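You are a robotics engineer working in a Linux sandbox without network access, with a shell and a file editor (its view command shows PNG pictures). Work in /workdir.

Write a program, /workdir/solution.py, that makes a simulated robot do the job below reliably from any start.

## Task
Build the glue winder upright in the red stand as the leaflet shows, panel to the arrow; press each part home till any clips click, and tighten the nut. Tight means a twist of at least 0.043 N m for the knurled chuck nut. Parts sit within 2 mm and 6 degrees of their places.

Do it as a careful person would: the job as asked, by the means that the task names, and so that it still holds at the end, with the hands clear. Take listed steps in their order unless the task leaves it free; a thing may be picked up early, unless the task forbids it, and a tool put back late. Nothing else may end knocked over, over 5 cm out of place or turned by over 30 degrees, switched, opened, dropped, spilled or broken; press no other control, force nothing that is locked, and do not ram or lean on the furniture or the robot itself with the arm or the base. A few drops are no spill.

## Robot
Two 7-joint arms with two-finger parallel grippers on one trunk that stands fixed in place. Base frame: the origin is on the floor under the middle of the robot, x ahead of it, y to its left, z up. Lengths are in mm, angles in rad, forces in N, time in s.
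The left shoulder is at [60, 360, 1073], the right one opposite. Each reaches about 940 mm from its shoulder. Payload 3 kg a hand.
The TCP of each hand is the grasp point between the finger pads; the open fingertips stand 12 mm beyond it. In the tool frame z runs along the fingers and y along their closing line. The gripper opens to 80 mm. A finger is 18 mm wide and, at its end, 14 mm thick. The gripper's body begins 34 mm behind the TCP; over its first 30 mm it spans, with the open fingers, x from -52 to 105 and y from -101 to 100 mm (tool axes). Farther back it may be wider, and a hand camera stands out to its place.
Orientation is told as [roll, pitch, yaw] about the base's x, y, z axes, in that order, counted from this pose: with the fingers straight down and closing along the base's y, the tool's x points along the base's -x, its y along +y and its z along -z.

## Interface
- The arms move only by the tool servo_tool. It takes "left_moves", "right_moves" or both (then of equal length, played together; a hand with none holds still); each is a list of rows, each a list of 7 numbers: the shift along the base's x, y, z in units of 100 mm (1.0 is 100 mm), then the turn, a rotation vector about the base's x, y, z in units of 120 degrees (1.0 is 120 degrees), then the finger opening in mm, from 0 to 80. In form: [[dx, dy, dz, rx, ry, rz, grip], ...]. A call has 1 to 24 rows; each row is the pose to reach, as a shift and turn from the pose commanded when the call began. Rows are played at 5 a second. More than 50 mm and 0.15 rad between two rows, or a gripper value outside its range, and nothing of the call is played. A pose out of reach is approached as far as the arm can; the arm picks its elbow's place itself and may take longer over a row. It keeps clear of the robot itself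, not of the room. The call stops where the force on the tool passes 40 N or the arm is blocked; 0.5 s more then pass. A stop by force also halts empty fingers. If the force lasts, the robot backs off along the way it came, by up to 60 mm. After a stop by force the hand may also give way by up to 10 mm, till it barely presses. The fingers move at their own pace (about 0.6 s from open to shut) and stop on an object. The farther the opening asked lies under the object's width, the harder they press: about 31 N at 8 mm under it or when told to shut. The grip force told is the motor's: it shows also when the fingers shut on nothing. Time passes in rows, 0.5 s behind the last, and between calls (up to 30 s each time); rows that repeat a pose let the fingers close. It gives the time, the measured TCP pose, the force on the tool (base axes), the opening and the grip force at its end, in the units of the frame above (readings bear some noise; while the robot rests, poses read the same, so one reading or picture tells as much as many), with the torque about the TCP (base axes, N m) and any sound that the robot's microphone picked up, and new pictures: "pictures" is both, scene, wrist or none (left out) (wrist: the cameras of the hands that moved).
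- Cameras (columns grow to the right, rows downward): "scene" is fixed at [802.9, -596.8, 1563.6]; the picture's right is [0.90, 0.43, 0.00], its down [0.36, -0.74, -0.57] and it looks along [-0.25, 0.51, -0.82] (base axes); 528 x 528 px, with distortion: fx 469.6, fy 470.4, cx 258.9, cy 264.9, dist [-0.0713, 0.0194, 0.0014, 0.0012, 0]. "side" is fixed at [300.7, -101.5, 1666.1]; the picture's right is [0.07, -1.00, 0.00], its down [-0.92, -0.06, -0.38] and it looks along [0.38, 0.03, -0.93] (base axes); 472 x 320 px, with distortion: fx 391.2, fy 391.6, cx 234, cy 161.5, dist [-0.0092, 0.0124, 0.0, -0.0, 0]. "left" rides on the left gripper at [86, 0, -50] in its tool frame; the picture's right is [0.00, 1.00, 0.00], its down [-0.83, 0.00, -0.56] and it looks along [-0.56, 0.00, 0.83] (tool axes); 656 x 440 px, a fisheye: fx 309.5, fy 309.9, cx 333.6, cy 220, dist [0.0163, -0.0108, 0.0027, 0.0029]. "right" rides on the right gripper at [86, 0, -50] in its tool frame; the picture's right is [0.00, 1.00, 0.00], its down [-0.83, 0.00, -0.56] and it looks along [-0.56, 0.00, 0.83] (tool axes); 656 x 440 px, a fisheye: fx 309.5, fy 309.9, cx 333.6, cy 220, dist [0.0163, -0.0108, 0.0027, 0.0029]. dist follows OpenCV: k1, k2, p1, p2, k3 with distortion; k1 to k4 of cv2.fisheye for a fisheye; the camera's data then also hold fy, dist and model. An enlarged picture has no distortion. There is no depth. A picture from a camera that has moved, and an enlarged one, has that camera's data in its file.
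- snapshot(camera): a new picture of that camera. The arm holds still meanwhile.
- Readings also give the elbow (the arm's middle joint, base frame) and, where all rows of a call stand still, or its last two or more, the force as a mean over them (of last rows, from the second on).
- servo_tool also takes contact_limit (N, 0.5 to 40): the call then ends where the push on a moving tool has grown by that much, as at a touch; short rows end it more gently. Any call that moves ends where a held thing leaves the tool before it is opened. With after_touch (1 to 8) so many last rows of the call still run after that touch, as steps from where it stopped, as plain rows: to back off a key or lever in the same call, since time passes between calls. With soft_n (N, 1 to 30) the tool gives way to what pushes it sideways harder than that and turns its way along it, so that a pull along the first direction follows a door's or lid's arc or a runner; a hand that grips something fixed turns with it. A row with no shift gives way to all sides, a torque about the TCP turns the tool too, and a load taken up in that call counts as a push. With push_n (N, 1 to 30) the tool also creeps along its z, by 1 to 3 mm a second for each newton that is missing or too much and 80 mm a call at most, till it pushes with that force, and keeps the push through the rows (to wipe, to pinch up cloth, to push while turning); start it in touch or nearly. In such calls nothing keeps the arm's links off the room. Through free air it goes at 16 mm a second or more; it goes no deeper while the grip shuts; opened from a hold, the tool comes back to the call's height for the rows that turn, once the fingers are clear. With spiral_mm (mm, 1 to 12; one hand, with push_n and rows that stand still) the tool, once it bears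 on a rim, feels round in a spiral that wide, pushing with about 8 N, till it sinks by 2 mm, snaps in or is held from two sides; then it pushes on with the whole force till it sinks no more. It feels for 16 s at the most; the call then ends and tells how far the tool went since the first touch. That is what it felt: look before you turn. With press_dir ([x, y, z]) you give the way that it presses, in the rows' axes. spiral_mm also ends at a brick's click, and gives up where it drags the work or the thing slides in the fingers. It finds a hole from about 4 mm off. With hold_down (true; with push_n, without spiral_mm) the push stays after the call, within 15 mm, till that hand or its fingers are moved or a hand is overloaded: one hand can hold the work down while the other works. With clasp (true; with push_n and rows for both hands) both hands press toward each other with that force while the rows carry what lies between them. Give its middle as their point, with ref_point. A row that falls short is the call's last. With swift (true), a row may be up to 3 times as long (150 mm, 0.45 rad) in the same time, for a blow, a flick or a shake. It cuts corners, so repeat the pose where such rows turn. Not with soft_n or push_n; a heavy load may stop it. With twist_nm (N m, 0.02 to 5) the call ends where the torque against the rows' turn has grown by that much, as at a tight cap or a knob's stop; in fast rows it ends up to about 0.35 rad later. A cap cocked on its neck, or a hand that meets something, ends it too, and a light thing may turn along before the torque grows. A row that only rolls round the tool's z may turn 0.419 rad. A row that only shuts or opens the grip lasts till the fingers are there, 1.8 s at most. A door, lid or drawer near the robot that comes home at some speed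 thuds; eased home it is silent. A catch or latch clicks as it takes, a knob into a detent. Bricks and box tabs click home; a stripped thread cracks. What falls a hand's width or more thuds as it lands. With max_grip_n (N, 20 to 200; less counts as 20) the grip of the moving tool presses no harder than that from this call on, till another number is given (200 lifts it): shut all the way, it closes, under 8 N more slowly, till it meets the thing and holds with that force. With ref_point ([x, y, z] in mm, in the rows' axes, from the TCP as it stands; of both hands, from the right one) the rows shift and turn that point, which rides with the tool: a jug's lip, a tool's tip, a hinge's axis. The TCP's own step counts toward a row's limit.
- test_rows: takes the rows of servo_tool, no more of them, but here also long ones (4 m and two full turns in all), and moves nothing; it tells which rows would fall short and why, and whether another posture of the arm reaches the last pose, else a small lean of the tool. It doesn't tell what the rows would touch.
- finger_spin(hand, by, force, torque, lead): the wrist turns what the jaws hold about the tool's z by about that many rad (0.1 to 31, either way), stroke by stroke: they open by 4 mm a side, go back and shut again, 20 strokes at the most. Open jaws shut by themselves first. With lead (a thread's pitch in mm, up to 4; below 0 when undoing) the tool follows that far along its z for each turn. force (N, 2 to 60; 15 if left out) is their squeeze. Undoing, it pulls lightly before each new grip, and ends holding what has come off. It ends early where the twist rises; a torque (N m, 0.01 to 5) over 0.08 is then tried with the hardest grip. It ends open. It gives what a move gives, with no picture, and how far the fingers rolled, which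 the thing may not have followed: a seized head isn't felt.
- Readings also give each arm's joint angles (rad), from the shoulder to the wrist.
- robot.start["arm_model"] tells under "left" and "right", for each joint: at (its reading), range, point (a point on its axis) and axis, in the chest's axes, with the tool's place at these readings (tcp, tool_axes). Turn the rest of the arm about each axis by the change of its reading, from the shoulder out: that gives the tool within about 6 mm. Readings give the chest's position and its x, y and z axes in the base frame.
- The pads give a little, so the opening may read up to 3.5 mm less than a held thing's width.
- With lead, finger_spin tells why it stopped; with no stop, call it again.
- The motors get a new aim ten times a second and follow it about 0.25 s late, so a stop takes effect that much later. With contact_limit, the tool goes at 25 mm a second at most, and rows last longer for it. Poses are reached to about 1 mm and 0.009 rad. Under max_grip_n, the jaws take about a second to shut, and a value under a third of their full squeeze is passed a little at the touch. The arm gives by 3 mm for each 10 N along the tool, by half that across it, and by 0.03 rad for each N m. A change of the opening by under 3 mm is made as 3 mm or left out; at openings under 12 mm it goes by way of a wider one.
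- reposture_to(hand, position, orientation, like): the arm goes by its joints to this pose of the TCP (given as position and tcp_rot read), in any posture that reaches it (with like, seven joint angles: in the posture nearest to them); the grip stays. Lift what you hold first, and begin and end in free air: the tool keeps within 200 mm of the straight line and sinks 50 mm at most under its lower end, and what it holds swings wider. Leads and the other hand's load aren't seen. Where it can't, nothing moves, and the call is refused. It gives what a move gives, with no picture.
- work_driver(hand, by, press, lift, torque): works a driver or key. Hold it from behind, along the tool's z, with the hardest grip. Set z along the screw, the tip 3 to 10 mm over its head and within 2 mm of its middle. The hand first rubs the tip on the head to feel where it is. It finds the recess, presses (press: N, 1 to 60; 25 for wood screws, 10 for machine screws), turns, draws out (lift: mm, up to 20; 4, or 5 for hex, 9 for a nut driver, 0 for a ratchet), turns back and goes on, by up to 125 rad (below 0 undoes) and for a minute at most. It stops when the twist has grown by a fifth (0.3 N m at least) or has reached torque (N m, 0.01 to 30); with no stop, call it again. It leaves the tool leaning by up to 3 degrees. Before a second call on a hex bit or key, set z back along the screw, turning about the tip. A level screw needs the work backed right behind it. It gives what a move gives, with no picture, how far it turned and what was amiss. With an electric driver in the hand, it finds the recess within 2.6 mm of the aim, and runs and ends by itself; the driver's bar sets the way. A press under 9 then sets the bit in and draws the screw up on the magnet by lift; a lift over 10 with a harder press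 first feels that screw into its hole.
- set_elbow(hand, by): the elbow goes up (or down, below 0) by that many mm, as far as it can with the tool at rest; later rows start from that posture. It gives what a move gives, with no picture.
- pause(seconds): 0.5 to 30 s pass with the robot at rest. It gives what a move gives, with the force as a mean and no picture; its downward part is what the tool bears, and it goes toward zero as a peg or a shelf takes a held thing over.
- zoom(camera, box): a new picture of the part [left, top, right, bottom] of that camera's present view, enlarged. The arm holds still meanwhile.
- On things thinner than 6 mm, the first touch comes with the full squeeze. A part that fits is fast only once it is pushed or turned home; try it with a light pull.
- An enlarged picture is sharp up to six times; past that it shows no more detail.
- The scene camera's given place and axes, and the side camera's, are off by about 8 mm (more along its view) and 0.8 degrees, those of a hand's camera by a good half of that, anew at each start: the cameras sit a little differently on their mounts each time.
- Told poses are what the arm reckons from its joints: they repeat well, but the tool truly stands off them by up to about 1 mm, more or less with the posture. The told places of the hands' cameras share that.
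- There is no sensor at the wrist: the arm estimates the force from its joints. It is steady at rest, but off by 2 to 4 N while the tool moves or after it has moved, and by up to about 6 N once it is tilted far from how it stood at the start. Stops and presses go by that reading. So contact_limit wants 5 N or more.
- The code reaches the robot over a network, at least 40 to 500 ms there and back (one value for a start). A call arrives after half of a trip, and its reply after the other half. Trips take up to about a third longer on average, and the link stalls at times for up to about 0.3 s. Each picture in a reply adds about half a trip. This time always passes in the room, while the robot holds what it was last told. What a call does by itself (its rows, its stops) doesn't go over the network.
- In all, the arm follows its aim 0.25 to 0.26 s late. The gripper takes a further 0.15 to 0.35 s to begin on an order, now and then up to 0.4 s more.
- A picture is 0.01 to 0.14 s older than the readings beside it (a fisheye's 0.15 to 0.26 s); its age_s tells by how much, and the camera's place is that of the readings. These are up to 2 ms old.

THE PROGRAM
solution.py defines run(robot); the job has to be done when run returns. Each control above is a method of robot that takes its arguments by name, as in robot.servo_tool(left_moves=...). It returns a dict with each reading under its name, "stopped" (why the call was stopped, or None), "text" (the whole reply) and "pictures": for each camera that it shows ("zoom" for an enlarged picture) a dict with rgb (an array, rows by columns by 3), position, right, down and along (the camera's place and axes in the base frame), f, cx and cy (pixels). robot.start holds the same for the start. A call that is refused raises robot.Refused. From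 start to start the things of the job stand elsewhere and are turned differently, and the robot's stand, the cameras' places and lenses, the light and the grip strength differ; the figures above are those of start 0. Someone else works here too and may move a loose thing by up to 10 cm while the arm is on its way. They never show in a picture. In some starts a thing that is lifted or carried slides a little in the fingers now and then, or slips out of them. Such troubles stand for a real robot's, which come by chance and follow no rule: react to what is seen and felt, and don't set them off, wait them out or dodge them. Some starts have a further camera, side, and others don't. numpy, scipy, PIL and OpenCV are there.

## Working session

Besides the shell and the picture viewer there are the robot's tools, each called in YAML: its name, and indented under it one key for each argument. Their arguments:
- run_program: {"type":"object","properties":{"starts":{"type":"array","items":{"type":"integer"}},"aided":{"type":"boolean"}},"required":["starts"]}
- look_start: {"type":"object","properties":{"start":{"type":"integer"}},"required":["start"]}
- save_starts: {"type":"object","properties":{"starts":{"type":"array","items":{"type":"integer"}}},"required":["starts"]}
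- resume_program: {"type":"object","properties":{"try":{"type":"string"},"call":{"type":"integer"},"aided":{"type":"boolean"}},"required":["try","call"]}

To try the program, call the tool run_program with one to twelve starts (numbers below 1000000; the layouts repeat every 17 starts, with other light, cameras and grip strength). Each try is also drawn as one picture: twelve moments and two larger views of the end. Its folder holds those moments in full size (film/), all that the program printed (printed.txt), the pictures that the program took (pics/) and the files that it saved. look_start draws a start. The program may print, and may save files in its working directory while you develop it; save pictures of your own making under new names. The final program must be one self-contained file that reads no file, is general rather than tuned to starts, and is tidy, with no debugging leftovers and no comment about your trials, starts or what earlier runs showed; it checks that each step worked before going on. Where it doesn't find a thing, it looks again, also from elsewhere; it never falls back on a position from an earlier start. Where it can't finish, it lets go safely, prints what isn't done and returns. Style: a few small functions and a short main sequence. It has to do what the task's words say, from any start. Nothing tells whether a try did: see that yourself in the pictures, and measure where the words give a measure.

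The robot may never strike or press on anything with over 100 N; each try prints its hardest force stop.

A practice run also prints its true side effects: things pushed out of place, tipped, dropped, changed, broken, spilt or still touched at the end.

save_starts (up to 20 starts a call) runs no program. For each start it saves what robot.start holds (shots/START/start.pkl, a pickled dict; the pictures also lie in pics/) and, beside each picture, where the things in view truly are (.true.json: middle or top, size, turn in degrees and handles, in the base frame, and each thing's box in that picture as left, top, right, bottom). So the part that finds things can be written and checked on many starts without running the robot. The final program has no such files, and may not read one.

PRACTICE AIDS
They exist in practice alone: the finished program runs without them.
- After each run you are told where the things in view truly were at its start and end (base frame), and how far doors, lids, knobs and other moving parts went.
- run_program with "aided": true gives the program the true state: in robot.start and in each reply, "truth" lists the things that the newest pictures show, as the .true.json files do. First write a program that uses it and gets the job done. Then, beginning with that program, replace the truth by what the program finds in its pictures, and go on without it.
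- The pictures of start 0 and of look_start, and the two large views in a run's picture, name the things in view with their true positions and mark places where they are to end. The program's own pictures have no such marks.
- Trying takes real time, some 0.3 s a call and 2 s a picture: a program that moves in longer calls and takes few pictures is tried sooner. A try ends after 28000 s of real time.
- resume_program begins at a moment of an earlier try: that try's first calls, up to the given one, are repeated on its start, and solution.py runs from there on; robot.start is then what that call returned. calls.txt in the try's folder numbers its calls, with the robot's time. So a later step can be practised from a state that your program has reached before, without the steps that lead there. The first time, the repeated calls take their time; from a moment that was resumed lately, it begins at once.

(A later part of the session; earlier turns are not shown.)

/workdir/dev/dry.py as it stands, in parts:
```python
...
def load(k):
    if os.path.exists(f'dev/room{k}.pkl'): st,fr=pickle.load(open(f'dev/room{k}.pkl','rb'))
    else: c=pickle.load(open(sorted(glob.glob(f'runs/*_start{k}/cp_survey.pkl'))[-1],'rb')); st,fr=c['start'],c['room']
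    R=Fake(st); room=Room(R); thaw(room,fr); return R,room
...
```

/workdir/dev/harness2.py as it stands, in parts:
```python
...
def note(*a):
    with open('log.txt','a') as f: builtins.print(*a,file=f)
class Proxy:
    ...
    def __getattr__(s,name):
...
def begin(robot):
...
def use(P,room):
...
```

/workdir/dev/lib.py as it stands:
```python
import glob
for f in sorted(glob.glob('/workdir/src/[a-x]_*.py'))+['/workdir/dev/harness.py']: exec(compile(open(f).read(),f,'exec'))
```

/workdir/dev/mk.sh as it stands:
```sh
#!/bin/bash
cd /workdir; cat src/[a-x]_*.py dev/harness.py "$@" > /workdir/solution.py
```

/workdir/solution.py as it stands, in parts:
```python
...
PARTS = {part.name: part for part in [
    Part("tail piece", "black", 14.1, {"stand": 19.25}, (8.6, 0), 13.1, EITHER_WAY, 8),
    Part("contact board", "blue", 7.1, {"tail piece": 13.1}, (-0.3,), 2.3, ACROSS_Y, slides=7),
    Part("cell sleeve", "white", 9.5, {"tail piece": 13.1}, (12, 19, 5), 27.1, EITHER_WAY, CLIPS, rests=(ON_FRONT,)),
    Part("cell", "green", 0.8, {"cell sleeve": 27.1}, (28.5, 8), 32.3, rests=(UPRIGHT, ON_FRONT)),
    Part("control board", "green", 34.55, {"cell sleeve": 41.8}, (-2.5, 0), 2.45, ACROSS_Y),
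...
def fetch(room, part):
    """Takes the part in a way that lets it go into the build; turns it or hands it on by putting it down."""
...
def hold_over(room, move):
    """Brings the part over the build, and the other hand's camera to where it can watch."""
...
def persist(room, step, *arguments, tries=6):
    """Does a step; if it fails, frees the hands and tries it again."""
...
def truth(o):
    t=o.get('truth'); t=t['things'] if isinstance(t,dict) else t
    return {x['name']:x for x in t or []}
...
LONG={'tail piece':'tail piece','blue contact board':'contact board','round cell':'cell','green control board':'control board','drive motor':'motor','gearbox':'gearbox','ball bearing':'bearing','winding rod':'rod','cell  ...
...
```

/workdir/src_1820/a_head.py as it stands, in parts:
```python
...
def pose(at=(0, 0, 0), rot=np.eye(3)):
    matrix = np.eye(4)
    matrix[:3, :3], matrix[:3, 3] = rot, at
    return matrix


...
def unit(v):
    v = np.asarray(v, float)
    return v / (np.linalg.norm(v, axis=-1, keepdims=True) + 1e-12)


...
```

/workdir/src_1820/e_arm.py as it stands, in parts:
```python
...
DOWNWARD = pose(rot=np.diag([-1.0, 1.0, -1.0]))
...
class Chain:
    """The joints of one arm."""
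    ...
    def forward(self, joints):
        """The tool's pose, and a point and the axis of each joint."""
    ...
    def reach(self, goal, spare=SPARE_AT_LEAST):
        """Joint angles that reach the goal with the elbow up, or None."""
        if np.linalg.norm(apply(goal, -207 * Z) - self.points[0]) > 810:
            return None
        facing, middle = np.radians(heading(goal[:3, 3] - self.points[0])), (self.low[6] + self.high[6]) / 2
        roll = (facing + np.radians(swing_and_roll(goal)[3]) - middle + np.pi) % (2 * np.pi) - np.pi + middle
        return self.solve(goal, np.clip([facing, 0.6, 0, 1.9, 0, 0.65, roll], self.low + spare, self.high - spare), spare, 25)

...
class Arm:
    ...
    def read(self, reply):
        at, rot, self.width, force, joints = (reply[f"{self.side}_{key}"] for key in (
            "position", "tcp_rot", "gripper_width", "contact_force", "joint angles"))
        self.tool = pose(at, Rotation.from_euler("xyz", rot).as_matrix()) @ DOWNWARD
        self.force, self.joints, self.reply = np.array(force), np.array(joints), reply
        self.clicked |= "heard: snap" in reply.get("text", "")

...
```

```bash
cd /workdir; cat dev/res.sh; cat > dev/knock.py <<'EOF'
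WATCH=1500
def run(robot):
    P,room,c=begin(robot); use(P,room); n=[0]
    for name in ('servo_tool','reposture_to'):
        def wrap(name=name):
            f=Proxy.__getattr__(P,name)
            def g(**k):
                o=f(**k); s=robot.snapshot(camera='scene'); t={LONG.get(a,a):b for a,b in truth(s).items()}
                gb=t.get('gearbox') or t.get('bearing')
                import traceback
                note('   @',P.calls,name,[x for x in k if 'moves' in x or x=='hand'],[f.name for f in traceback.extract_stack()[-7:-2]],gb and (gb['centre'],gb['tilt']),np.array(o['right_joint angles']),np.array(o['right_position']))
                cv2.imwrite('k%d.jpg'%P.calls,s['pictures']['scene']['rgb'][...,::-1])
                if gb and gb['tilt']>4: n[0]+=1
                if n[0]>1: raise SystemExit
                return o
            setattr(P,name,g)
        wrap()
    try: persist(room,lambda room: hold_over(room,fetch(room,PARTS['housing'])),tries=3)
    except SystemExit: pass
EOF
cp runs/040_start58/cp_bearing.pkl dev/resume58.pkl; dev/mk.sh dev/harness2.py dev/knock.py; python3 -m py_compile solution.py
```

```text
#!/bin/bash
# res.sh runfolder tag
cd /workdir; k=${1##*start}; cp runs/$1/cp_$2.pkl dev/resume$k.pkl; python3 -c "import pickle;print('$1',pickle.load(open('dev/resume$k.pkl','rb'))['calls'])"
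```

resume_program:
  try: "040_start58"
  call: 344
  aided: true

```text
start 58: the program ran to its end; ended at 875 s after 156 calls; force stops 0; side effects: gr housing is still touched; picture: runs/041_start58/film.png
truly, at the start (base frame, mm): tail piece middle [578.0, 209.0, 747.0], turned -106.0 degrees; blue contact board middle [531.0, -56.0, 754.0], turned -42.0 degrees; round cell middle [694.0, -115.0, 757.0], turned -150.0 degrees; green control board middle [566.0, 86.0, 754.0], turned -42.0 degrees; drive motor middle [580.0, -100.0, 751.0], turned 146.0 degrees; gearbox middle [485.0, -6.0, 766.0], turned 29.0 degrees; ball bearing middle [677.0, -257.0, 755.0], turned -42.0 degrees; collet middle [845.0, -185.0, 751.0], turned -1.0 degrees; winding rod middle [807.0, -113.0, 792.0], turned -42.0 degrees; cell sleeve middle [643.0, -57.0, 752.0], turned 24.0 degrees; motor mount middle [409.0, 45.0, 747.0], turned 126.0 degrees; tool housing middle [809.0, 30.0, 753.0], turned 118.0 degrees; nose piece middle [729.0, -304.0, 756.0], turned -42.0 degrees; chuck body middle [737.0, 105.0, 746.0], turned -164.0 degrees; knurled chuck nut middle [578.0, -181.0, 748.0], turned -155.0 degrees; grey parts board middle [572.0, 40.0, 746.0], turned -42.0 degrees
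truly, at the end (base frame, mm): tail piece middle [700.0, -28.0, 761.0], turned 135.0 degrees; blue contact board middle [700.0, -28.0, 763.0], turned -45.0 degrees; round cell middle [700.0, -28.0, 782.0], turned 176.0 degrees; green control board middle [701.0, -28.0, 800.0], turned -45.0 degrees; drive motor middle [701.0, -28.0, 819.0], turned 135.0 degrees; gearbox middle [701.0, -28.0, 845.0], turned -46.0 degrees; ball bearing middle [701.0, -28.0, 844.0], turned 0.0 degrees; collet middle [845.0, -185.0, 751.0], turned -1.0 degrees; winding rod middle [806.0, -115.0, 792.0], turned -42.0 degrees; cell sleeve middle [700.0, -28.0, 785.0], turned -45.0 degrees; motor mount middle [700.0, -28.0, 809.0], turned 135.0 degrees; tool housing middle [701.0, -29.0, 921.0], turned -46.0 degrees; nose piece middle [729.0, -304.0, 756.0], turned -42.0 degrees; chuck body middle [737.0, 105.0, 746.0], turned -164.0 degrees; knurled chuck nut middle [578.0, -181.0, 748.0], turned -155.0 degrees; grey parts board middle [572.0, 40.0, 746.0], turned -42.0 degrees
```

```bash
cd /workdir; grep -v "home_in \[\|^  File\|^    [a-z~^(_]" runs/041_start58/log.txt | grep -v "'home_in'\|set_grip" | sed "s/'//g; s/servo_tool//" | cut -c1-215 | head -70
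```

```text
housing right 90/105 stopover [ 705.23 -139.73  754.47   80.93  -46.72  -46.72] []
   @ 345  [left_moves] [take, m1, measure, park, try_move] ([701.0, -28.0, 845.0], 0) [ 0.24  1.    0.41  1.02 -0.27  1.43  0.33] [703.6 -27.4 887.7]
   @ 346  [right_moves] [take, m1, measure, <genexpr>, try_move] ([701.0, -28.0, 845.0], 0) [-0.07  0.9   0.7   1.46 -0.72  0.73 -1.4 ] [743.9  -4.5 904.3]
   @ 347  [right_moves] [take, m1, measure, <genexpr>, try_move] ([701.0, -28.0, 845.0], 0) [-0.05  1.01  0.6   1.45 -1.3   0.27 -2.32] [772.1  10.9 872.8]
   @ 349  [right_moves] [take, m1, measure, move, try_move] ([701.0, -28.0, 845.0], 0) [ 0.07  1.3   0.75  1.   -0.9   0.86 -2.83] [785.9  18.7 795.3]
 measure housing True moved [ 1.31 -0.04  0.81] 0.9 [770.08   8.95 753.94  52.98  90.1   90.1 ] low -0.52 vs truth [0.41 0.82 0.77] yaw 118.0 tilt 90.0
housing right 90/105 stopover [ 705.23 -139.73  754.47   80.93  -46.72  -46.72] []
  width 31.7 of 32.0 40.9
   # 354  stopped in row 5 (right hand): the held thing left the tool; the commanded pose is now the measured one
   @ 354  [right_moves] [<lambda>, fetch, take, rise, go] ([701.0, -28.0, 845.0], 0) [ 0.06  1.32  0.78  0.99 -0.95  0.87 -2.83] [787.4  18.3 792.4]
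TROUBLE Traceback (most recent call last):
                                                  ~~~~~^^^^^^^^^^^^^^^^^^^^^^^
<run_path>.Trouble: the right arm was stopped in row 5 (right hand): the held thing left the tool; the commanded pose is now the measured one

   @ 355  [left_moves] [_run_code, <module>, run, persist, free_hands] ([701.0, -28.0, 845.0], 0) [ 0.06  1.32  0.78  0.99 -0.95  0.87 -2.83] [787.4  18.2 792.4]
   @ 356  [left_moves] [run, persist, free_hands, rise, go] ([701.0, -28.0, 845.0], 0) [ 0.06  1.32  0.78  0.99 -0.95  0.87 -2.83] [787.4  18.2 792.4]
   @ 357  [right_moves] [_run_code, <module>, run, persist, free_hands] ([701.0, -28.0, 845.0], 0) [ 0.06  1.32  0.78  0.99 -0.95  0.87 -2.83] [787.4  18.2 792.4]
   @ 358  [right_moves] [_run_code, <module>, run, persist, free_hands] ([701.0, -28.0, 845.0], 0) [ 0.06  1.32  0.78  0.99 -0.95  0.87 -2.83] [787.4  18.2 792.3]
   @ 359  [right_moves] [run, persist, free_hands, rise, go] ([701.0, -28.0, 845.0], 0) [ 0.06  1.32  0.78  0.99 -0.95  0.87 -2.83] [787.4  18.3 792.3]
   @ 360  [right_moves] [take, find, scan, park, try_move] ([701.0, -28.0, 845.0], 0) [-0.68  0.32  1.09  1.84 -0.3   1.   -1.86] [ 664.1 -162.6 1095.4]
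   @ 361  [right_moves] [take, find, scan, park, try_move] ([701.0, -28.0, 845.0], 0) [-1.21 -0.67  0.75  2.46  0.46  1.23 -0.74] [ 436.2 -495.6 1096.1]
   @ 362  [left_moves] [find, scan, view_from_above, go_to_see, try_move] ([701.0, -28.0, 845.0], 0) [-1.21 -0.67  0.75  2.46  0.46  1.23 -0.74] [ 436.3 -495.5 1096.1]
   @ 364  [left_moves] [find, scan, view_from_above, go_to_see, try_move] ([701.0, -28.0, 845.0], 0) [-1.21 -0.67  0.75  2.46  0.46  1.23 -0.74] [ 436.3 -495.6 1096.1]
   @ 366  [left_moves] [take, find, close_views, go_to_see, try_move] ([701.0, -28.0, 845.0], 0) [-1.21 -0.67  0.75  2.46  0.46  1.23 -0.74] [ 436.3 -495.7 1096.1]
   @ 368  [left_moves] [take, find, close_views, go_to_see, try_move] ([701.0, -28.0, 845.0], 0) [-1.21 -0.66  0.75  2.46  0.46  1.23 -0.74] [ 436.3 -495.6 1096.1]
   @ 370  [left_moves] [identify, second_look, close_views, go_to_see, try_move] ([701.0, -28.0, 845.0], 0) [-1.21 -0.66  0.75  2.46  0.46  1.23 -0.74] [ 436.2 -495.7 1096.1]
housing left 90/90 stopover [ 625.87 -185.25  754.47   52.38   90.73   90.73] []
   @ 372  [left_moves] [take, m1, measure, <genexpr>, try_move] ([701.0, -28.0, 845.0], 0) [-1.21 -0.66  0.74  2.46  0.46  1.23 -0.74] [ 436.1 -495.6 1096.2]
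   @ 373  [left_moves] [take, m1, measure, <genexpr>, try_move] ([701.0, -28.0, 845.0], 0) [-1.21 -0.66  0.74  2.46  0.46  1.23 -0.74] [ 436.3 -495.6 1096.1]
   @ 375  [left_moves] [take, m1, measure, move, try_move] ([701.0, -28.0, 845.0], 0) [-1.21 -0.66  0.74  2.46  0.46  1.23 -0.74] [ 436.2 -495.7 1096.1]
 measure housing True moved [ 2.02 -0.19 -2.58] 2.4 [764.97   9.8  753.97  47.47  91.3   86.21] low -1.26 vs truth [ 0.25 -0.24  0.91] yaw 119.0 tilt 90.0
housing left 90/90 stopover [ 625.87 -185.25  754.47   52.38   90.73   90.73] []
   @ 377  [left_moves] [fetch, take, grip, move, try_move] ([701.0, -28.0, 845.0], 0) [-1.2  -0.66  0.74  2.46  0.46  1.23 -0.74] [ 436.4 -495.5 1096.1]
  width 31.4 of 32.0 41.1
   @ 381  [left_moves] [<lambda>, fetch, take, rise, go] ([701.0, -28.0, 845.0], 0) [-1.2  -0.66  0.74  2.46  0.46  1.23 -0.74] [ 436.3 -495.6 1096.1]
   @ 382  [left_moves] [<lambda>, fetch, put_down, move, try_move] ([701.0, -28.0, 845.0], 0) [-1.2  -0.66  0.74  2.46  0.46  1.23 -0.74] [ 436.4 -495.6 1096.1]
   @ 387  [left_moves] [fetch, put_down, let_go, rise, go] ([701.0, -28.0, 845.0], 0) [-1.2  -0.66  0.74  2.46  0.46  1.23 -0.74] [ 436.4 -495.6 1096.1]
housing right 90/60 stopover [439.21  35.49 741.12   0.     0.   -30.  ] []
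   @ 388  [left_moves] [take, m1, measure, park, try_move] ([701.0, -28.0, 845.0], 0) [-1.22 -0.67  0.76  2.46  0.47  1.24 -0.75] [ 436.3 -495.7 1096.1]
   @ 389  [left_moves] [take, m1, measure, park, try_move] ([701.0, -28.0, 845.0], 0) [-1.22 -0.67  0.76  2.46  0.47  1.24 -0.75] [ 436.3 -495.5 1096.1]
   @ 390  [right_moves] [take, m1, measure, <genexpr>, try_move] ([701.0, -28.0, 845.0], 0) [-1.8  -1.35  1.79  1.54  0.8   1.4   1.71] [ 666.5 -155.4  881.6]
   @ 391  [right_moves] [take, m1, measure, <genexpr>, try_move] ([701.0, -28.0, 845.0], 0) [-1.8  -1.35  1.79  1.54  0.8   1.4   1.71] [ 666.6 -155.6  881.7]
   @ 393  [right_moves] [take, m1, measure, move, try_move] ([701.0, -28.0, 845.0], 0) [-2.04 -1.04  2.15  1.44  0.48  1.41 -0.32] [ 669.1 -157.3  882.2]
   @ 394  [right_moves] [take, m1, measure, move, try_move] ([701.0, -28.0, 845.0], 0) [-2.3  -0.95  2.43  1.29  0.35  1.54 -2.48] [ 671.4 -158.8  882.1]
   @ 395  [right_moves] [take, m1, measure, move, try_move] ([701.0, -28.0, 845.0], 0) [-2.41 -1.1   2.53  1.19  0.41  1.52 -3.53] [ 672.1 -159.4  798.2]
 measure housing True moved [ 0.48 -1.04 -1.89] 0.3 [ 626.98 -186.62  752.72   52.41   90.69   90.7 ] low -1.75 vs truth [-0.03  0.85 -0.45] yaw 120.0 tilt 90.0
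housing right 90/60 stopover [439.21  35.49 741.12   0.     0.   -30.  ] []
   @ 397  [right_moves] [fetch, take, grip, move, try_move] ([701.0, -28.0, 845.0], 0) [-2.41 -1.11  2.53  1.18  0.41  1.52 -3.53] [ 672.4 -160.9  793.9]
  width 31.7 of 32.0 41.1
   @ 403  [right_moves] [<lambda>, fetch, take, rise, go] ([701.0, -28.0, 845.0], 0) [-2.4  -1.02  2.51  1.21  0.38  1.56 -3.54] [ 672.6 -160.5  841.9]
   @ 404  [right_moves] [<lambda>, fetch, put_down, move, try_move] ([701.0, -28.0, 845.0], 0) [-1.77 -1.24  2.14  1.22  0.5   1.96 -1.29] [494.2  -3.5 852.9]
   @ 405  [right_moves] [<lambda>, fetch, put_down, move, try_move] ([701.0, -28.0, 845.0], 0) [-1.72 -1.41  2.08  1.03  0.59  2.13 -0.61] [442.5  41.6 823.5]
   @ 412  [right_moves] [fetch, put_down, let_go, rise, go] ([701.0, -28.0, 845.0], 0) [-1.71 -1.37  2.05  1.04  0.56  2.17 -0.64] [442.6  42.1 856. ]
housing left 0/0 last []
   @ 413  [right_moves] [take, m1, measure, park, try_move] ([701.0, -28.0, 845.0], 0) [-1.49 -0.87  0.93  2.43  0.68  1.38 -0.93] [ 436.2 -495.5 1096.5]
   @ 414  [left_moves] [take, m1, measure, <genexpr>, try_move] ([701.0, -28.0, 845.0], 0) [-1.49 -0.87  0.93  2.43  0.67  1.38 -0.93] [ 436.4 -495.9 1096.3]
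   @ 416  [left_moves] [take, m1, measure, move, try_move] ([701.0, -28.0, 845.0], 0) [-1.49 -0.87  0.93  2.43  0.67  1.38 -0.93] [ 436.5 -495.7 1096.3]
 measure housing True moved [ 1.37  0.62 -1.9 ] 0.2 [440.53  36.42 739.48  -0.     0.   -29.7 ] low -1.63 vs truth [ 0.45  0.27 -0.52] yaw -30.0 tilt 0.0
housing left 0/0 last []
   @ 418  [left_moves] [fetch, take, grip, move, try_move] ([701.0, -28.0, 845.0], 0) [-1.49 -0.87  0.93  2.43  0.68  1.38 -0.93] [ 436.5 -495.7 1096.3]
  width 25.4 of 26.0 41.1
   @ 425  [left_moves] [<lambda>, fetch, take, rise, go] ([701.0, -28.0, 845.0], 0) [-1.49 -0.87  0.93  2.43  0.67  1.38 -0.93] [ 436.5 -495.7 1096.2]
   @ 426  [left_moves] [persist, <lambda>, hold_over, move, try_move] ([701.0, -28.0, 845.0], 0) [-1.49 -0.87  0.93  2.43  0.67  1.38 -0.93] [ 436.5 -495.8 1096.3]
   @ 427  [right_moves] [<lambda>, hold_over, watch, go_to_see, try_move] ([701.0, -28.0, 845.0], 0) [-2.24 -0.61  2.14  1.78  0.78  1.14 -1.95] [ 697.7 -294.6  976.8]
 sight 429 moved [-0.17 -0.8  -0.03 -0.58  0.29  0.28] build [ 0.27 -0.54 -0.48] in stand [  0.26  -1.09 135.7   -0.58   0.41  -0.8 ] last [  0.81   0.5  100.22  -0.22   0.4   -0.01] 0.57
  panel [-2.5  -0.32  0.03 -0.36 -0.14 -0.3 ]
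```

```bash
cd /workdir; sed -n 262,300p runs/040_start63/log.txt | grep -v "^    [a-z~^(_]" | cut -c1-200; grep -h refold\  runs/040*/log.txt | cut -c1-160; cat > /tmp/t.py <<'EOF'
exec(open('/workdir/dev/lib.py').read())
c=pickle.load(open('runs/040_start58/cp_bearing.pkl','rb')); ch=Chain(c['start'],'right')
print(ch.low,ch.high)
def drop(j):
    _,p,_=ch.forward(np.array(j)); s,e,w=p[[0,3,4]]; a=unit(w-s); r=e-s-a*((e-s)@a); return np.linalg.norm(r)*np.hypot(*a[:2])-r[2], e.round(), np.linalg.norm(e-s),np.linalg.norm(w-e)
for j in ([0.24,1,.41,1.02,-.27,1.43,.33],[0.06,1.32,.78,.99,-.95,.87,-2.83],[-1.21,-.67,.75,2.46,.46,1.23,-.74],[-1.8,-1.35,1.79,1.54,.8,1.4,1.71],[-2.41,-1.1,2.53,1.19,.41,1.52,-3.53],[-1.72,-1.41,2.08,1.03,.59,2.13,-.61],[-2,.6,2.49,2.35,-.29,1.83,-2.98]): print(j,drop(j))
for out in (400,450,500,550):
    print(out,[ (up,ch.reach(pose(ch.points[0]+out*unit([1,-.36,0])+(up-207)*Z)@DOWNWARD)[[1,3,5]]) for up in (230,180,130)])
EOF
timeout 60 python3 /tmp/t.py
```

```text
 measure chuck body True moved [-1.79  1.98  0.43] 178.2 [ 712.9  -147.16  753.05  -60.31   96.29  -81.57] low -1.32 vs truth [-0.8   0.81  0.51] yaw 47.0 tilt 94.0
chuck body right endL16S0 stopover [552.25 190.6  752.94 -52.38 -90.73  90.73] []
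  width 18.5 of 18.7 32.8
  refold right [ 1.64 -1.21 -1.13  2.44 -1.06  1.02 -3.25] [ 2.75  1.15 -2.11  2.44  0.4   1.41 -1.85]
TROUBLE Traceback (most recent call last):
  File "solution.py", line 1990, in persist
  File "solution.py", line 2016, in build_in
  File "solution.py", line 1601, in fetch
  File "solution.py", line 1540, in put_down
  File "solution.py", line 1062, in move
                                                    ~~~~~~~~~~~~~~~^^^^^^^^^^^
  File "solution.py", line 1054, in refold_for
  File "solution.py", line 870, in refold
              ~~~~~~~~~~~~~~~~~~~~~~~^^^^^^^^^^^^^^^^^^^^^^^^^^^^^^^^^^^^^^^^^^^^^^^^^^^^^^^^^^^^^^^^^^^^^^^^^^^^^^^^^^^^^^^^^^^^^^^
  File "solution.py", line 2095, in g
                  ~^^^^^
           ~~~~~~~~~~~~^^
Refused: it found no way there; nothing moved

chuck body right endL-16S0 stopover [537.19 190.59 752.94 -52.38  90.73 -90.73] []
  refold right [-2.    0.6   2.49  2.35 -0.29  1.83 -2.98] [ 0.22 -0.47  0.15  2.37 -0.15  1.71 -3.57]
  refold right [-0.65 -0.81  0.91  2.29  0.23  2.04 -0.61] [ 0.36 -0.48  0.13  2.48  0.07  1.13 -0.07]
  refold right [-0.15 -0.49  0.41  2.31  0.3   1.98  0.16] [ 0.28 -0.48  0.13  2.48  0.07  1.13 -0.15]
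  refold left [ 1.98 -1.09 -1.09  2.45 -1.04  1.05  0.29] [ 0.55 -0.48  0.13  2.49  0.07  1.13 -0.48]
  refold right [ 0.3  -0.47  0.1   2.38  0.57  1.69  0.84] [-0.35 -0.47 -0.    2.48 -0.    1.13 -0.35]
  refold right [ 1.64 -1.21 -1.13  2.44 -1.06  1.02 -3.25] [ 2.75  1.15 -2.11  2.44  0.4   1.41 -1.85]
  refold right [ 1.5  -0.87 -0.95  2.43 -0.94  1.32 -1.71] [-0.94  1.08  2.16  2.36 -0.69  1.81  0.55]
  refold right [ 1.5  -1.02 -1.08  2.48 -0.74  0.89 -0.26] [-1.2   0.77  2.12  2.47 -0.9   0.74  0.42]
  refold right [ 1.54 -0.91 -0.96  2.43 -0.98  1.36 -1.68] [-0.94  1.08  2.16  2.36 -0.69  1.81  0.55]
  refold left [ 1.81 -0.93 -0.96  2.43 -0.72  1.42  0.31] [ 0.51 -0.48  0.15  2.49  0.08  1.13 -0.17]
[-2.82 -1.69 -2.82  0.6  -2.82 -0.54 -3.61] [2.82 1.69 2.82 3.   2.82 3.08 2.04]
[0.24, 1, 0.41, 1.02, -0.27, 1.43, 0.33] (np.float64(5.653003745237797), array([ 350., -255., 1180.]), np.float64(326.5833476760496), np.float64(392.729778790017))
[0.06, 1.32, 0.78, 0.99, -0.95, 0.87, -2.83] (np.float64(25.064388651626345), array([ 377., -283., 1095.]), np.float64(326.58111222338414), np.float64(392.7297787900171))
[-1.21, -0.67, 0.75, 2.46, 0.46, 1.23, -0.74] (np.float64(35.36064401443343), array([  60., -201., 1358.]), np.float64(326.5812697065069), np.float64(392.72977879001746))
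[-1.8, -1.35, 1.79, 1.54, 0.8, 1.4, 1.71] (np.float64(126.53320708323761), array([ 209.,  -74., 1125.]), np.float64(326.57926856703034), np.float64(392.7297787900172))
[-2.41, -1.1, 2.53, 1.19, 0.41, 1.52, -3.53] (np.float64(17.822463299205936), array([ 324., -187., 1156.]), np.float64(326.5824028411305), np.float64(392.7297787900175))
[-1.72, -1.41, 2.08, 1.03, 0.59, 2.13, -0.61] (np.float64(49.542642677507715), array([ 178.,  -56., 1084.]), np.float64(326.58009598214346), np.float64(392.7297787900174))
[-2, 0.6, 2.49, 2.35, -0.29, 1.83, -2.98] (np.float64(22.970349558326745), array([  54., -494., 1371.]), np.float64(326.58215633064066), np.float64(392.7297787900174))
400 [(230, array([-0.47,  2.48,  1.13])), (180, array([-0.42,  2.57,  0.99])), (130, array([-0.34,  2.65,  0.84]))]
450 [(230, array([-0.31,  2.35,  1.11])), (180, array([-0.26,  2.43,  0.98])), (130, array([-0.19,  2.49,  0.84]))]
500 [(230, array([-0.16,  2.19,  1.11])), (180, array([-0.11,  2.27,  0.99])), (130, array([-0.05,  2.33,  0.86]))]
550 [(230, array([-0.01,  2.02,  1.13])), (180, array([0.03, 2.1 , 1.01])), (130, array([0.09, 2.16, 0.89]))]
```

```bash
cd /workdir; ls; wc -l src/*.py; cat src/a_head.py src/e_arm.py
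```

```text
__pycache__
dev
pics
runs
shots
solution.py
src
src_0230
src_1540
src_1730
src_1820
start0
summ.py
    78 src/a_head.py
   153 src/b_shape.py
    96 src/c_models.py
    83 src/c_parts.py
   244 src/d_vision.py
    69 src/d_wsearch.py
   183 src/e_arm.py
   179 src/f_room.py
   153 src/h_survey.py
   216 src/i_plan.py
   148 src/j_hands.py
   232 src/k_build.py
   127 src/l_nut.py
    84 src/x_main.py
  2045 total
"""Builds the glue winder in the red stand, part by part, as its leaflet shows.

Every part has a small 3D model. Its pose is found by fitting the model's edges to enlarged pictures of the
hand cameras. One hand carries a part, the other one looks on, and each step is checked before the next begins.
Lengths are in mm, forces in N, and poses are 4 x 4 matrices in the base frame.
"""
import copy
import itertools
from dataclasses import dataclass, replace

import cv2
import numpy as np
from scipy.spatial import cKDTree
from scipy.spatial.transform import Rotation

X, Y, Z = np.eye(3)


class Trouble(Exception):
    """A step did not work."""


# ---------------------------------------------------------------- poses

def pose(at=(0, 0, 0), rot=np.eye(3)):
    matrix = np.eye(4)
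    matrix[:3, :3], matrix[:3, 3] = rot, at
    return matrix


def shift(x=0.0, y=0.0, z=0.0):
    return pose((x, y, z))


def turn(axis, degrees):
    return pose(rot=Rotation.from_rotvec(np.radians(degrees) * np.asarray(axis, float)).as_matrix())


def about(point, rotation):
    """The same turn, with its axis through the point."""
    return pose(point) @ rotation @ pose(-np.asarray(point))


def nudge(step):
    """The pose for a shift and a rotation vector, six numbers in all."""
    return pose(step[:3], Rotation.from_rotvec(step[3:]).as_matrix())


def inverse(p):
    return pose(-p[:3, :3].T @ p[:3, 3], p[:3, :3].T)


def apply(p, points):
    return np.asarray(points, float) @ p[:3, :3].T + p[:3, 3]


def unit(v):
    v = np.asarray(v, float)
    return v / (np.linalg.norm(v, axis=-1, keepdims=True) + 1e-12)


def rotvec(a, b):
    """The rotation vector that turns pose a into pose b, in the base's axes."""
    return Rotation.from_matrix(b[:3, :3] @ a[:3, :3].T).as_rotvec()


def angle(a, b):
    return np.degrees(np.linalg.norm(rotvec(a, b)))


def distance(a, b):
    return np.linalg.norm(a[:3, 3] - b[:3, 3])


def heading(v):
    return np.degrees(np.arctan2(v[1], v[0]))




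# ---------------------------------------------------------------- the arms

DOWNWARD = pose(rot=np.diag([-1.0, 1.0, -1.0]))
SPARE_AT_LEAST, SPARE_AT_EASE = np.full(7, 0.08), np.array([0.5, 0.2, 1.2, 0.17, 1.0, 0.55, 0.2])  # rad, off the joints' ends


def swing_and_roll(tool):
    """A tool's orientation as a roll about the vertical, then a swing (a rotation vector) away from straight down."""
    swing = unit(np.cross(-Z, tool[:3, 2])) * np.arccos(np.clip(-tool[2, 2], -1, 1))
    return np.r_[swing, heading(Rotation.from_rotvec(-swing).apply(-tool[:3, 0]))]


def path(start, goal, rises=(0, 0), whole_turns=0, speed=45.0):
    """Poses a row apart, eased at both ends: up by the first rise, straight across and down by the second."""
    first, last = np.r_[start[:3, 3], swing_and_roll(start)], np.r_[goal[:3, 3], swing_and_roll(goal)]
    last[6] = first[6] + (last[6] - first[6] + 180) % 360 - 180 + 360 * whole_turns
    corners = np.array([first, first, last, last])
    corners[1:3, 2] += rises
    legs = np.diff(corners, axis=0)
    turns = np.hypot(np.linalg.norm(legs[:, 3:6], axis=1), np.radians(legs[:, 6]))
    times = np.r_[0, np.cumsum(np.maximum(np.linalg.norm(legs[:, :3], axis=1) / speed, turns / 0.125) + 1e-6)]
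    count = int(np.ceil(times[-1] + (1.0 if times[-1] > 0.4 else 0)))
    steps = np.minimum(np.minimum(np.arange(count) + 1, count - np.arange(count)) / 2, 1)
    rows = np.array([np.interp(np.cumsum(steps) / steps.sum() * times[-1], times, column) for column in corners.T]).T
    return [nudge(row[:6]) @ turn(Z, row[6]) @ DOWNWARD for row in rows]


class Chain:
    """The joints of one arm."""

    def __init__(self, start, side):
        model, chest = start["arm_model"][side], pose(start["chest position"], np.transpose(start["chest axes"]))
        self.zero, (low, high) = np.array(model["at"]), np.transpose(model["range"])
        self.low, self.high = low + (0.04, 0.04, 0.04, 0.5, 0.04, 0.04, 0.04), high - 0.04
        self.points, self.axes = apply(chest, model["point"]), unit(model["axis"]) @ chest[:3, :3].T
        self.tool = chest @ pose(model["tcp"], np.transpose(model["tool_axes"]))

    def forward(self, joints):
        """The tool's pose, and a point and the axis of each joint."""
        link, points, axes = np.eye(4), [], []
        turns = Rotation.from_rotvec(self.axes * (joints - self.zero)[:, None]).as_matrix()
        for point, axis, rot in zip(self.points, self.axes, turns):
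            points.append(apply(link, point))
            axes.append(link[:3, :3] @ axis)
            link = link @ pose(point - rot @ point, rot)
        return link @ self.tool, np.array(points), np.array(axes)

    def solve(self, goal, joints, spare=0.0, tries=14):
        """Joint angles near these that reach the goal with that much to spare, or None."""
        low, high = self.low + spare, self.high - spare
        for _ in range(tries):
            tool, points, axes = self.forward(joints)
            error = np.r_[(goal[:3, 3] - tool[:3, 3]) / 300, rotvec(tool, goal)]
            if np.abs(error).max() < 0.004:
                return joints
            slopes = np.r_[np.cross(axes, tool[:3, 3] - points).T / 300, axes.T]
            ease = np.clip(np.minimum(joints - low, high - joints) / 0.5, 0.2, 1) ** 2
            upward = np.eye(7)[2] * np.clip(-0.1 * joints[2], -0.03, 0.03) * (np.abs(error).max() > 0.03)
            step = upward + ease * (slopes.T @ np.linalg.solve(slopes * ease @ slopes.T + 1e-3 * np.eye(6), error - slopes @ upward))
            joints = np.clip(joints + step * min(1, 0.5 / np.abs(step).max()), low, high)
        return None

    def reach(self, goal, spare=SPARE_AT_LEAST):
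        """Joint angles that reach the goal with the elbow up, or None."""
        if np.linalg.norm(apply(goal, -207 * Z) - self.points[0]) > 810:
            return None
        facing, middle = np.radians(heading(goal[:3, 3] - self.points[0])), (self.low[6] + self.high[6]) / 2
        roll = (facing + np.radians(swing_and_roll(goal)[3]) - middle + np.pi) % (2 * np.pi) - np.pi + middle
        return self.solve(goal, np.clip([facing, 0.6, 0, 1.9, 0, 0.65, roll], self.low + spare, self.high - spare), spare, 25)

    def balls(self, joints, with_hand=False):
        """Middles and radii of balls that cover the arm from the shoulder to the flange, or to the fingers."""
        tool, points, axes = self.forward(joints)
        shoulder, elbow, wrist = points[[0, 3, 4]]
        ends = [(0, 0, -215), (0, 0, -150), (0, -55, -65), (0, 55, -65), (70, 0, -70), (0, 0, -20)][:6 if with_hand else 2]
        middles = np.array([*np.linspace(shoulder, elbow, 3), *np.linspace(elbow, wrist, 5)[1:4], wrist + 60 * axes[5],
                            wrist - 60 * axes[5], *apply(tool, ends)])
        return middles, np.array([90, 90, 90, 75, 75, 80, 62, 62, 62, 58, 58, 58, 50, 55][:len(middles)])


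class Arm:
    """One arm with its gripper and its hand camera."""

    def __init__(self, robot, side):
        self.robot, self.side, self.chain = robot, side, Chain(robot.start, side)
        self.lens, self.tint, self.clicked = robot.start["pictures"][side], np.ones(3), False
        self.read(robot.start)
        self.aim, self.grip, self.load, self.grasp, self.taken_from = self.tool, 80.0, None, None, None
        axes = np.transpose([self.lens[key] for key in ("right", "down", "along")])
        self.mount = inverse(self.tool) @ pose(self.lens["position"], Rotation.from_matrix(axes).as_matrix())
        self.home = self.high_up(pose(self.chain.points[0] * (2, 1.06, 1)) @ DOWNWARD)

    def read(self, reply):
        at, rot, self.width, force, joints = (reply[f"{self.side}_{key}"] for key in (
            "position", "tcp_rot", "gripper_width", "contact_force", "joint angles"))
        self.tool = pose(at, Rotation.from_euler("xyz", rot).as_matrix()) @ DOWNWARD
        self.force, self.joints, self.reply = np.array(force), np.array(joints), reply
        self.clicked |= "heard: snap" in reply.get("text", "")

    def play(self, poses, grip=None, rest=0, **options):
        """Aims at the poses, one a row, and rests for some rows. Gives the reason if it didn't get there."""
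        self.grip = self.grip if grip is None else float(np.clip(grip, 0, 80))
        poses = [*poses, *poses[-1:] * rest]
        while poses:
            count = len(poses) if len(poses) <= 22 else 18
            rows = [[*((p - self.aim)[:3, 3] / 100).tolist(), *(rotvec(self.aim, p) / np.radians(120)).tolist(), self.grip]
                    for p in poses[:count]]
            self.read(self.robot.servo_tool(**{f"{self.side}_moves": rows}, **options))
            if self.reply["stopped"] or "out of reach" in self.reply["text"]:
                self.aim = self.tool
                return self.reply["stopped"] or "at the end of its reach"
            self.aim, poses = poses[count - 1], poses[count:]
        return None

    def go(self, poses, grip=None, rest=0, **options):
        """As play, where nothing should stop the arm."""
        reason = self.play(poses, grip, rest, **options)
        if reason:
            raise Trouble(f"the {self.side} arm was {reason}")

    def set_grip(self, opening, rest=1, **options):
        self.go([self.aim], opening, rest, **options)

    def aim_for(self, tool):
        """The aim that brings the tool to this pose, given how far it stands off its aim now."""
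        return tool @ inverse(self.tool) @ self.aim

    def home_in(self, tool, within=0.7):
        """Goes slowly down to the pose, or till it touches, and tells whether it got there.

        A small roll on the way makes the arm finish even its shortest step."""
        aim = shift(z=2) @ tool
        for _ in range(6):
            self.play([*path(self.aim, aim @ turn(Z, 1.2), speed=4), aim], rest=1, contact_limit=8)
            off, touched = (self.tool - tool)[:3, 3], self.reply["stopped"]
            note('    home_in',off,self.force,touched and 'TOUCH')
            if touched or np.all(np.abs(off) < (within, within, 0.35)):
                break
            aim = pose(self.aim[:3, 3] - off * (0.7, 0.7, 1), tool[:3, :3])
        return distance(self.tool, tool) < 3

    def refold(self, tool, joints):
        """Goes by the joints to a pose in free air, in about this posture."""
        rot = Rotation.from_matrix((tool @ inverse(DOWNWARD))[:3, :3]).as_euler("xyz")
        self.read(self.robot.reposture_to(hand=self.side, position=tool[:3, 3].tolist(), orientation=rot.tolist(), like=joints.tolist()))
        self.aim = tool if distance(tool, self.tool) < 3 else self.tool

    def high_up(self, tool):
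        """The pose with the same orientation and bearing in which the wrist stands high over the table."""
        shoulder = self.chain.points[0]
        wrist = shoulder + 400 * unit((apply(tool, -207 * Z) - shoulder) * (1, 1, 0)) + 230 * Z
        return pose(wrist + 207 * tool[:3, 2], tool[:3, :3])

    def effort(self, tool):
        """A cost that is low for poses near the shoulder with the camera on the robot's side."""
        out = tool[:3, 3] - self.chain.points[0]
        return np.linalg.norm(out) / 500 + 0.2 * tool[:3, 0] @ unit(out)

    def has_hold(self, grasp):
        """Whether the fingers stand as far apart as the part is wide."""
        return max(grasp.width - 4, grasp.width / 3) < self.width < grasp.width + 1.5 + abs(grasp.lean) / 16

    def held(self):
        """The part in the fingers, at its place in the room."""
        return Thing(self.load.shape, self.tool @ self.load.pose)

    def fingers(self):
        return [Thing(FINGER, self.tool @ turn(Z, side) @ shift(y=self.width / 2)) for side in (0, 180)]

    def zoom(self, point, radius):
        """An enlarged picture of a ball round a point, with the camera's colour cast taken out."""
        x, y, z = apply(inverse(self.tool @ self.mount), point)
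        slant, lens = np.arctan2(np.hypot(x, y), z), self.lens
        slant *= 1 + sum(k * slant ** (2 * i + 2) for i, k in enumerate(lens["dist"]))
        middle = np.array([lens["cx"], lens["cy"]]) + lens["f"] * slant * unit([x, y])
        size = np.array(lens["rgb"].shape[1::-1])
        half = np.clip(lens["f"] * np.arctan(radius / np.linalg.norm([x, y, z])), 30, size.min() / 2 - 1)
        middle = np.clip(middle, half, size - half - 1)
        box = np.round(np.r_[middle - half, middle + half]).astype(int).tolist()
        picture = self.robot.zoom(camera=self.side, box=box)["pictures"]["zoom"]
        return {**picture, "rgb": np.clip(picture["rgb"] / self.tint + 0.5, 0, 255).astype(np.uint8)}
```

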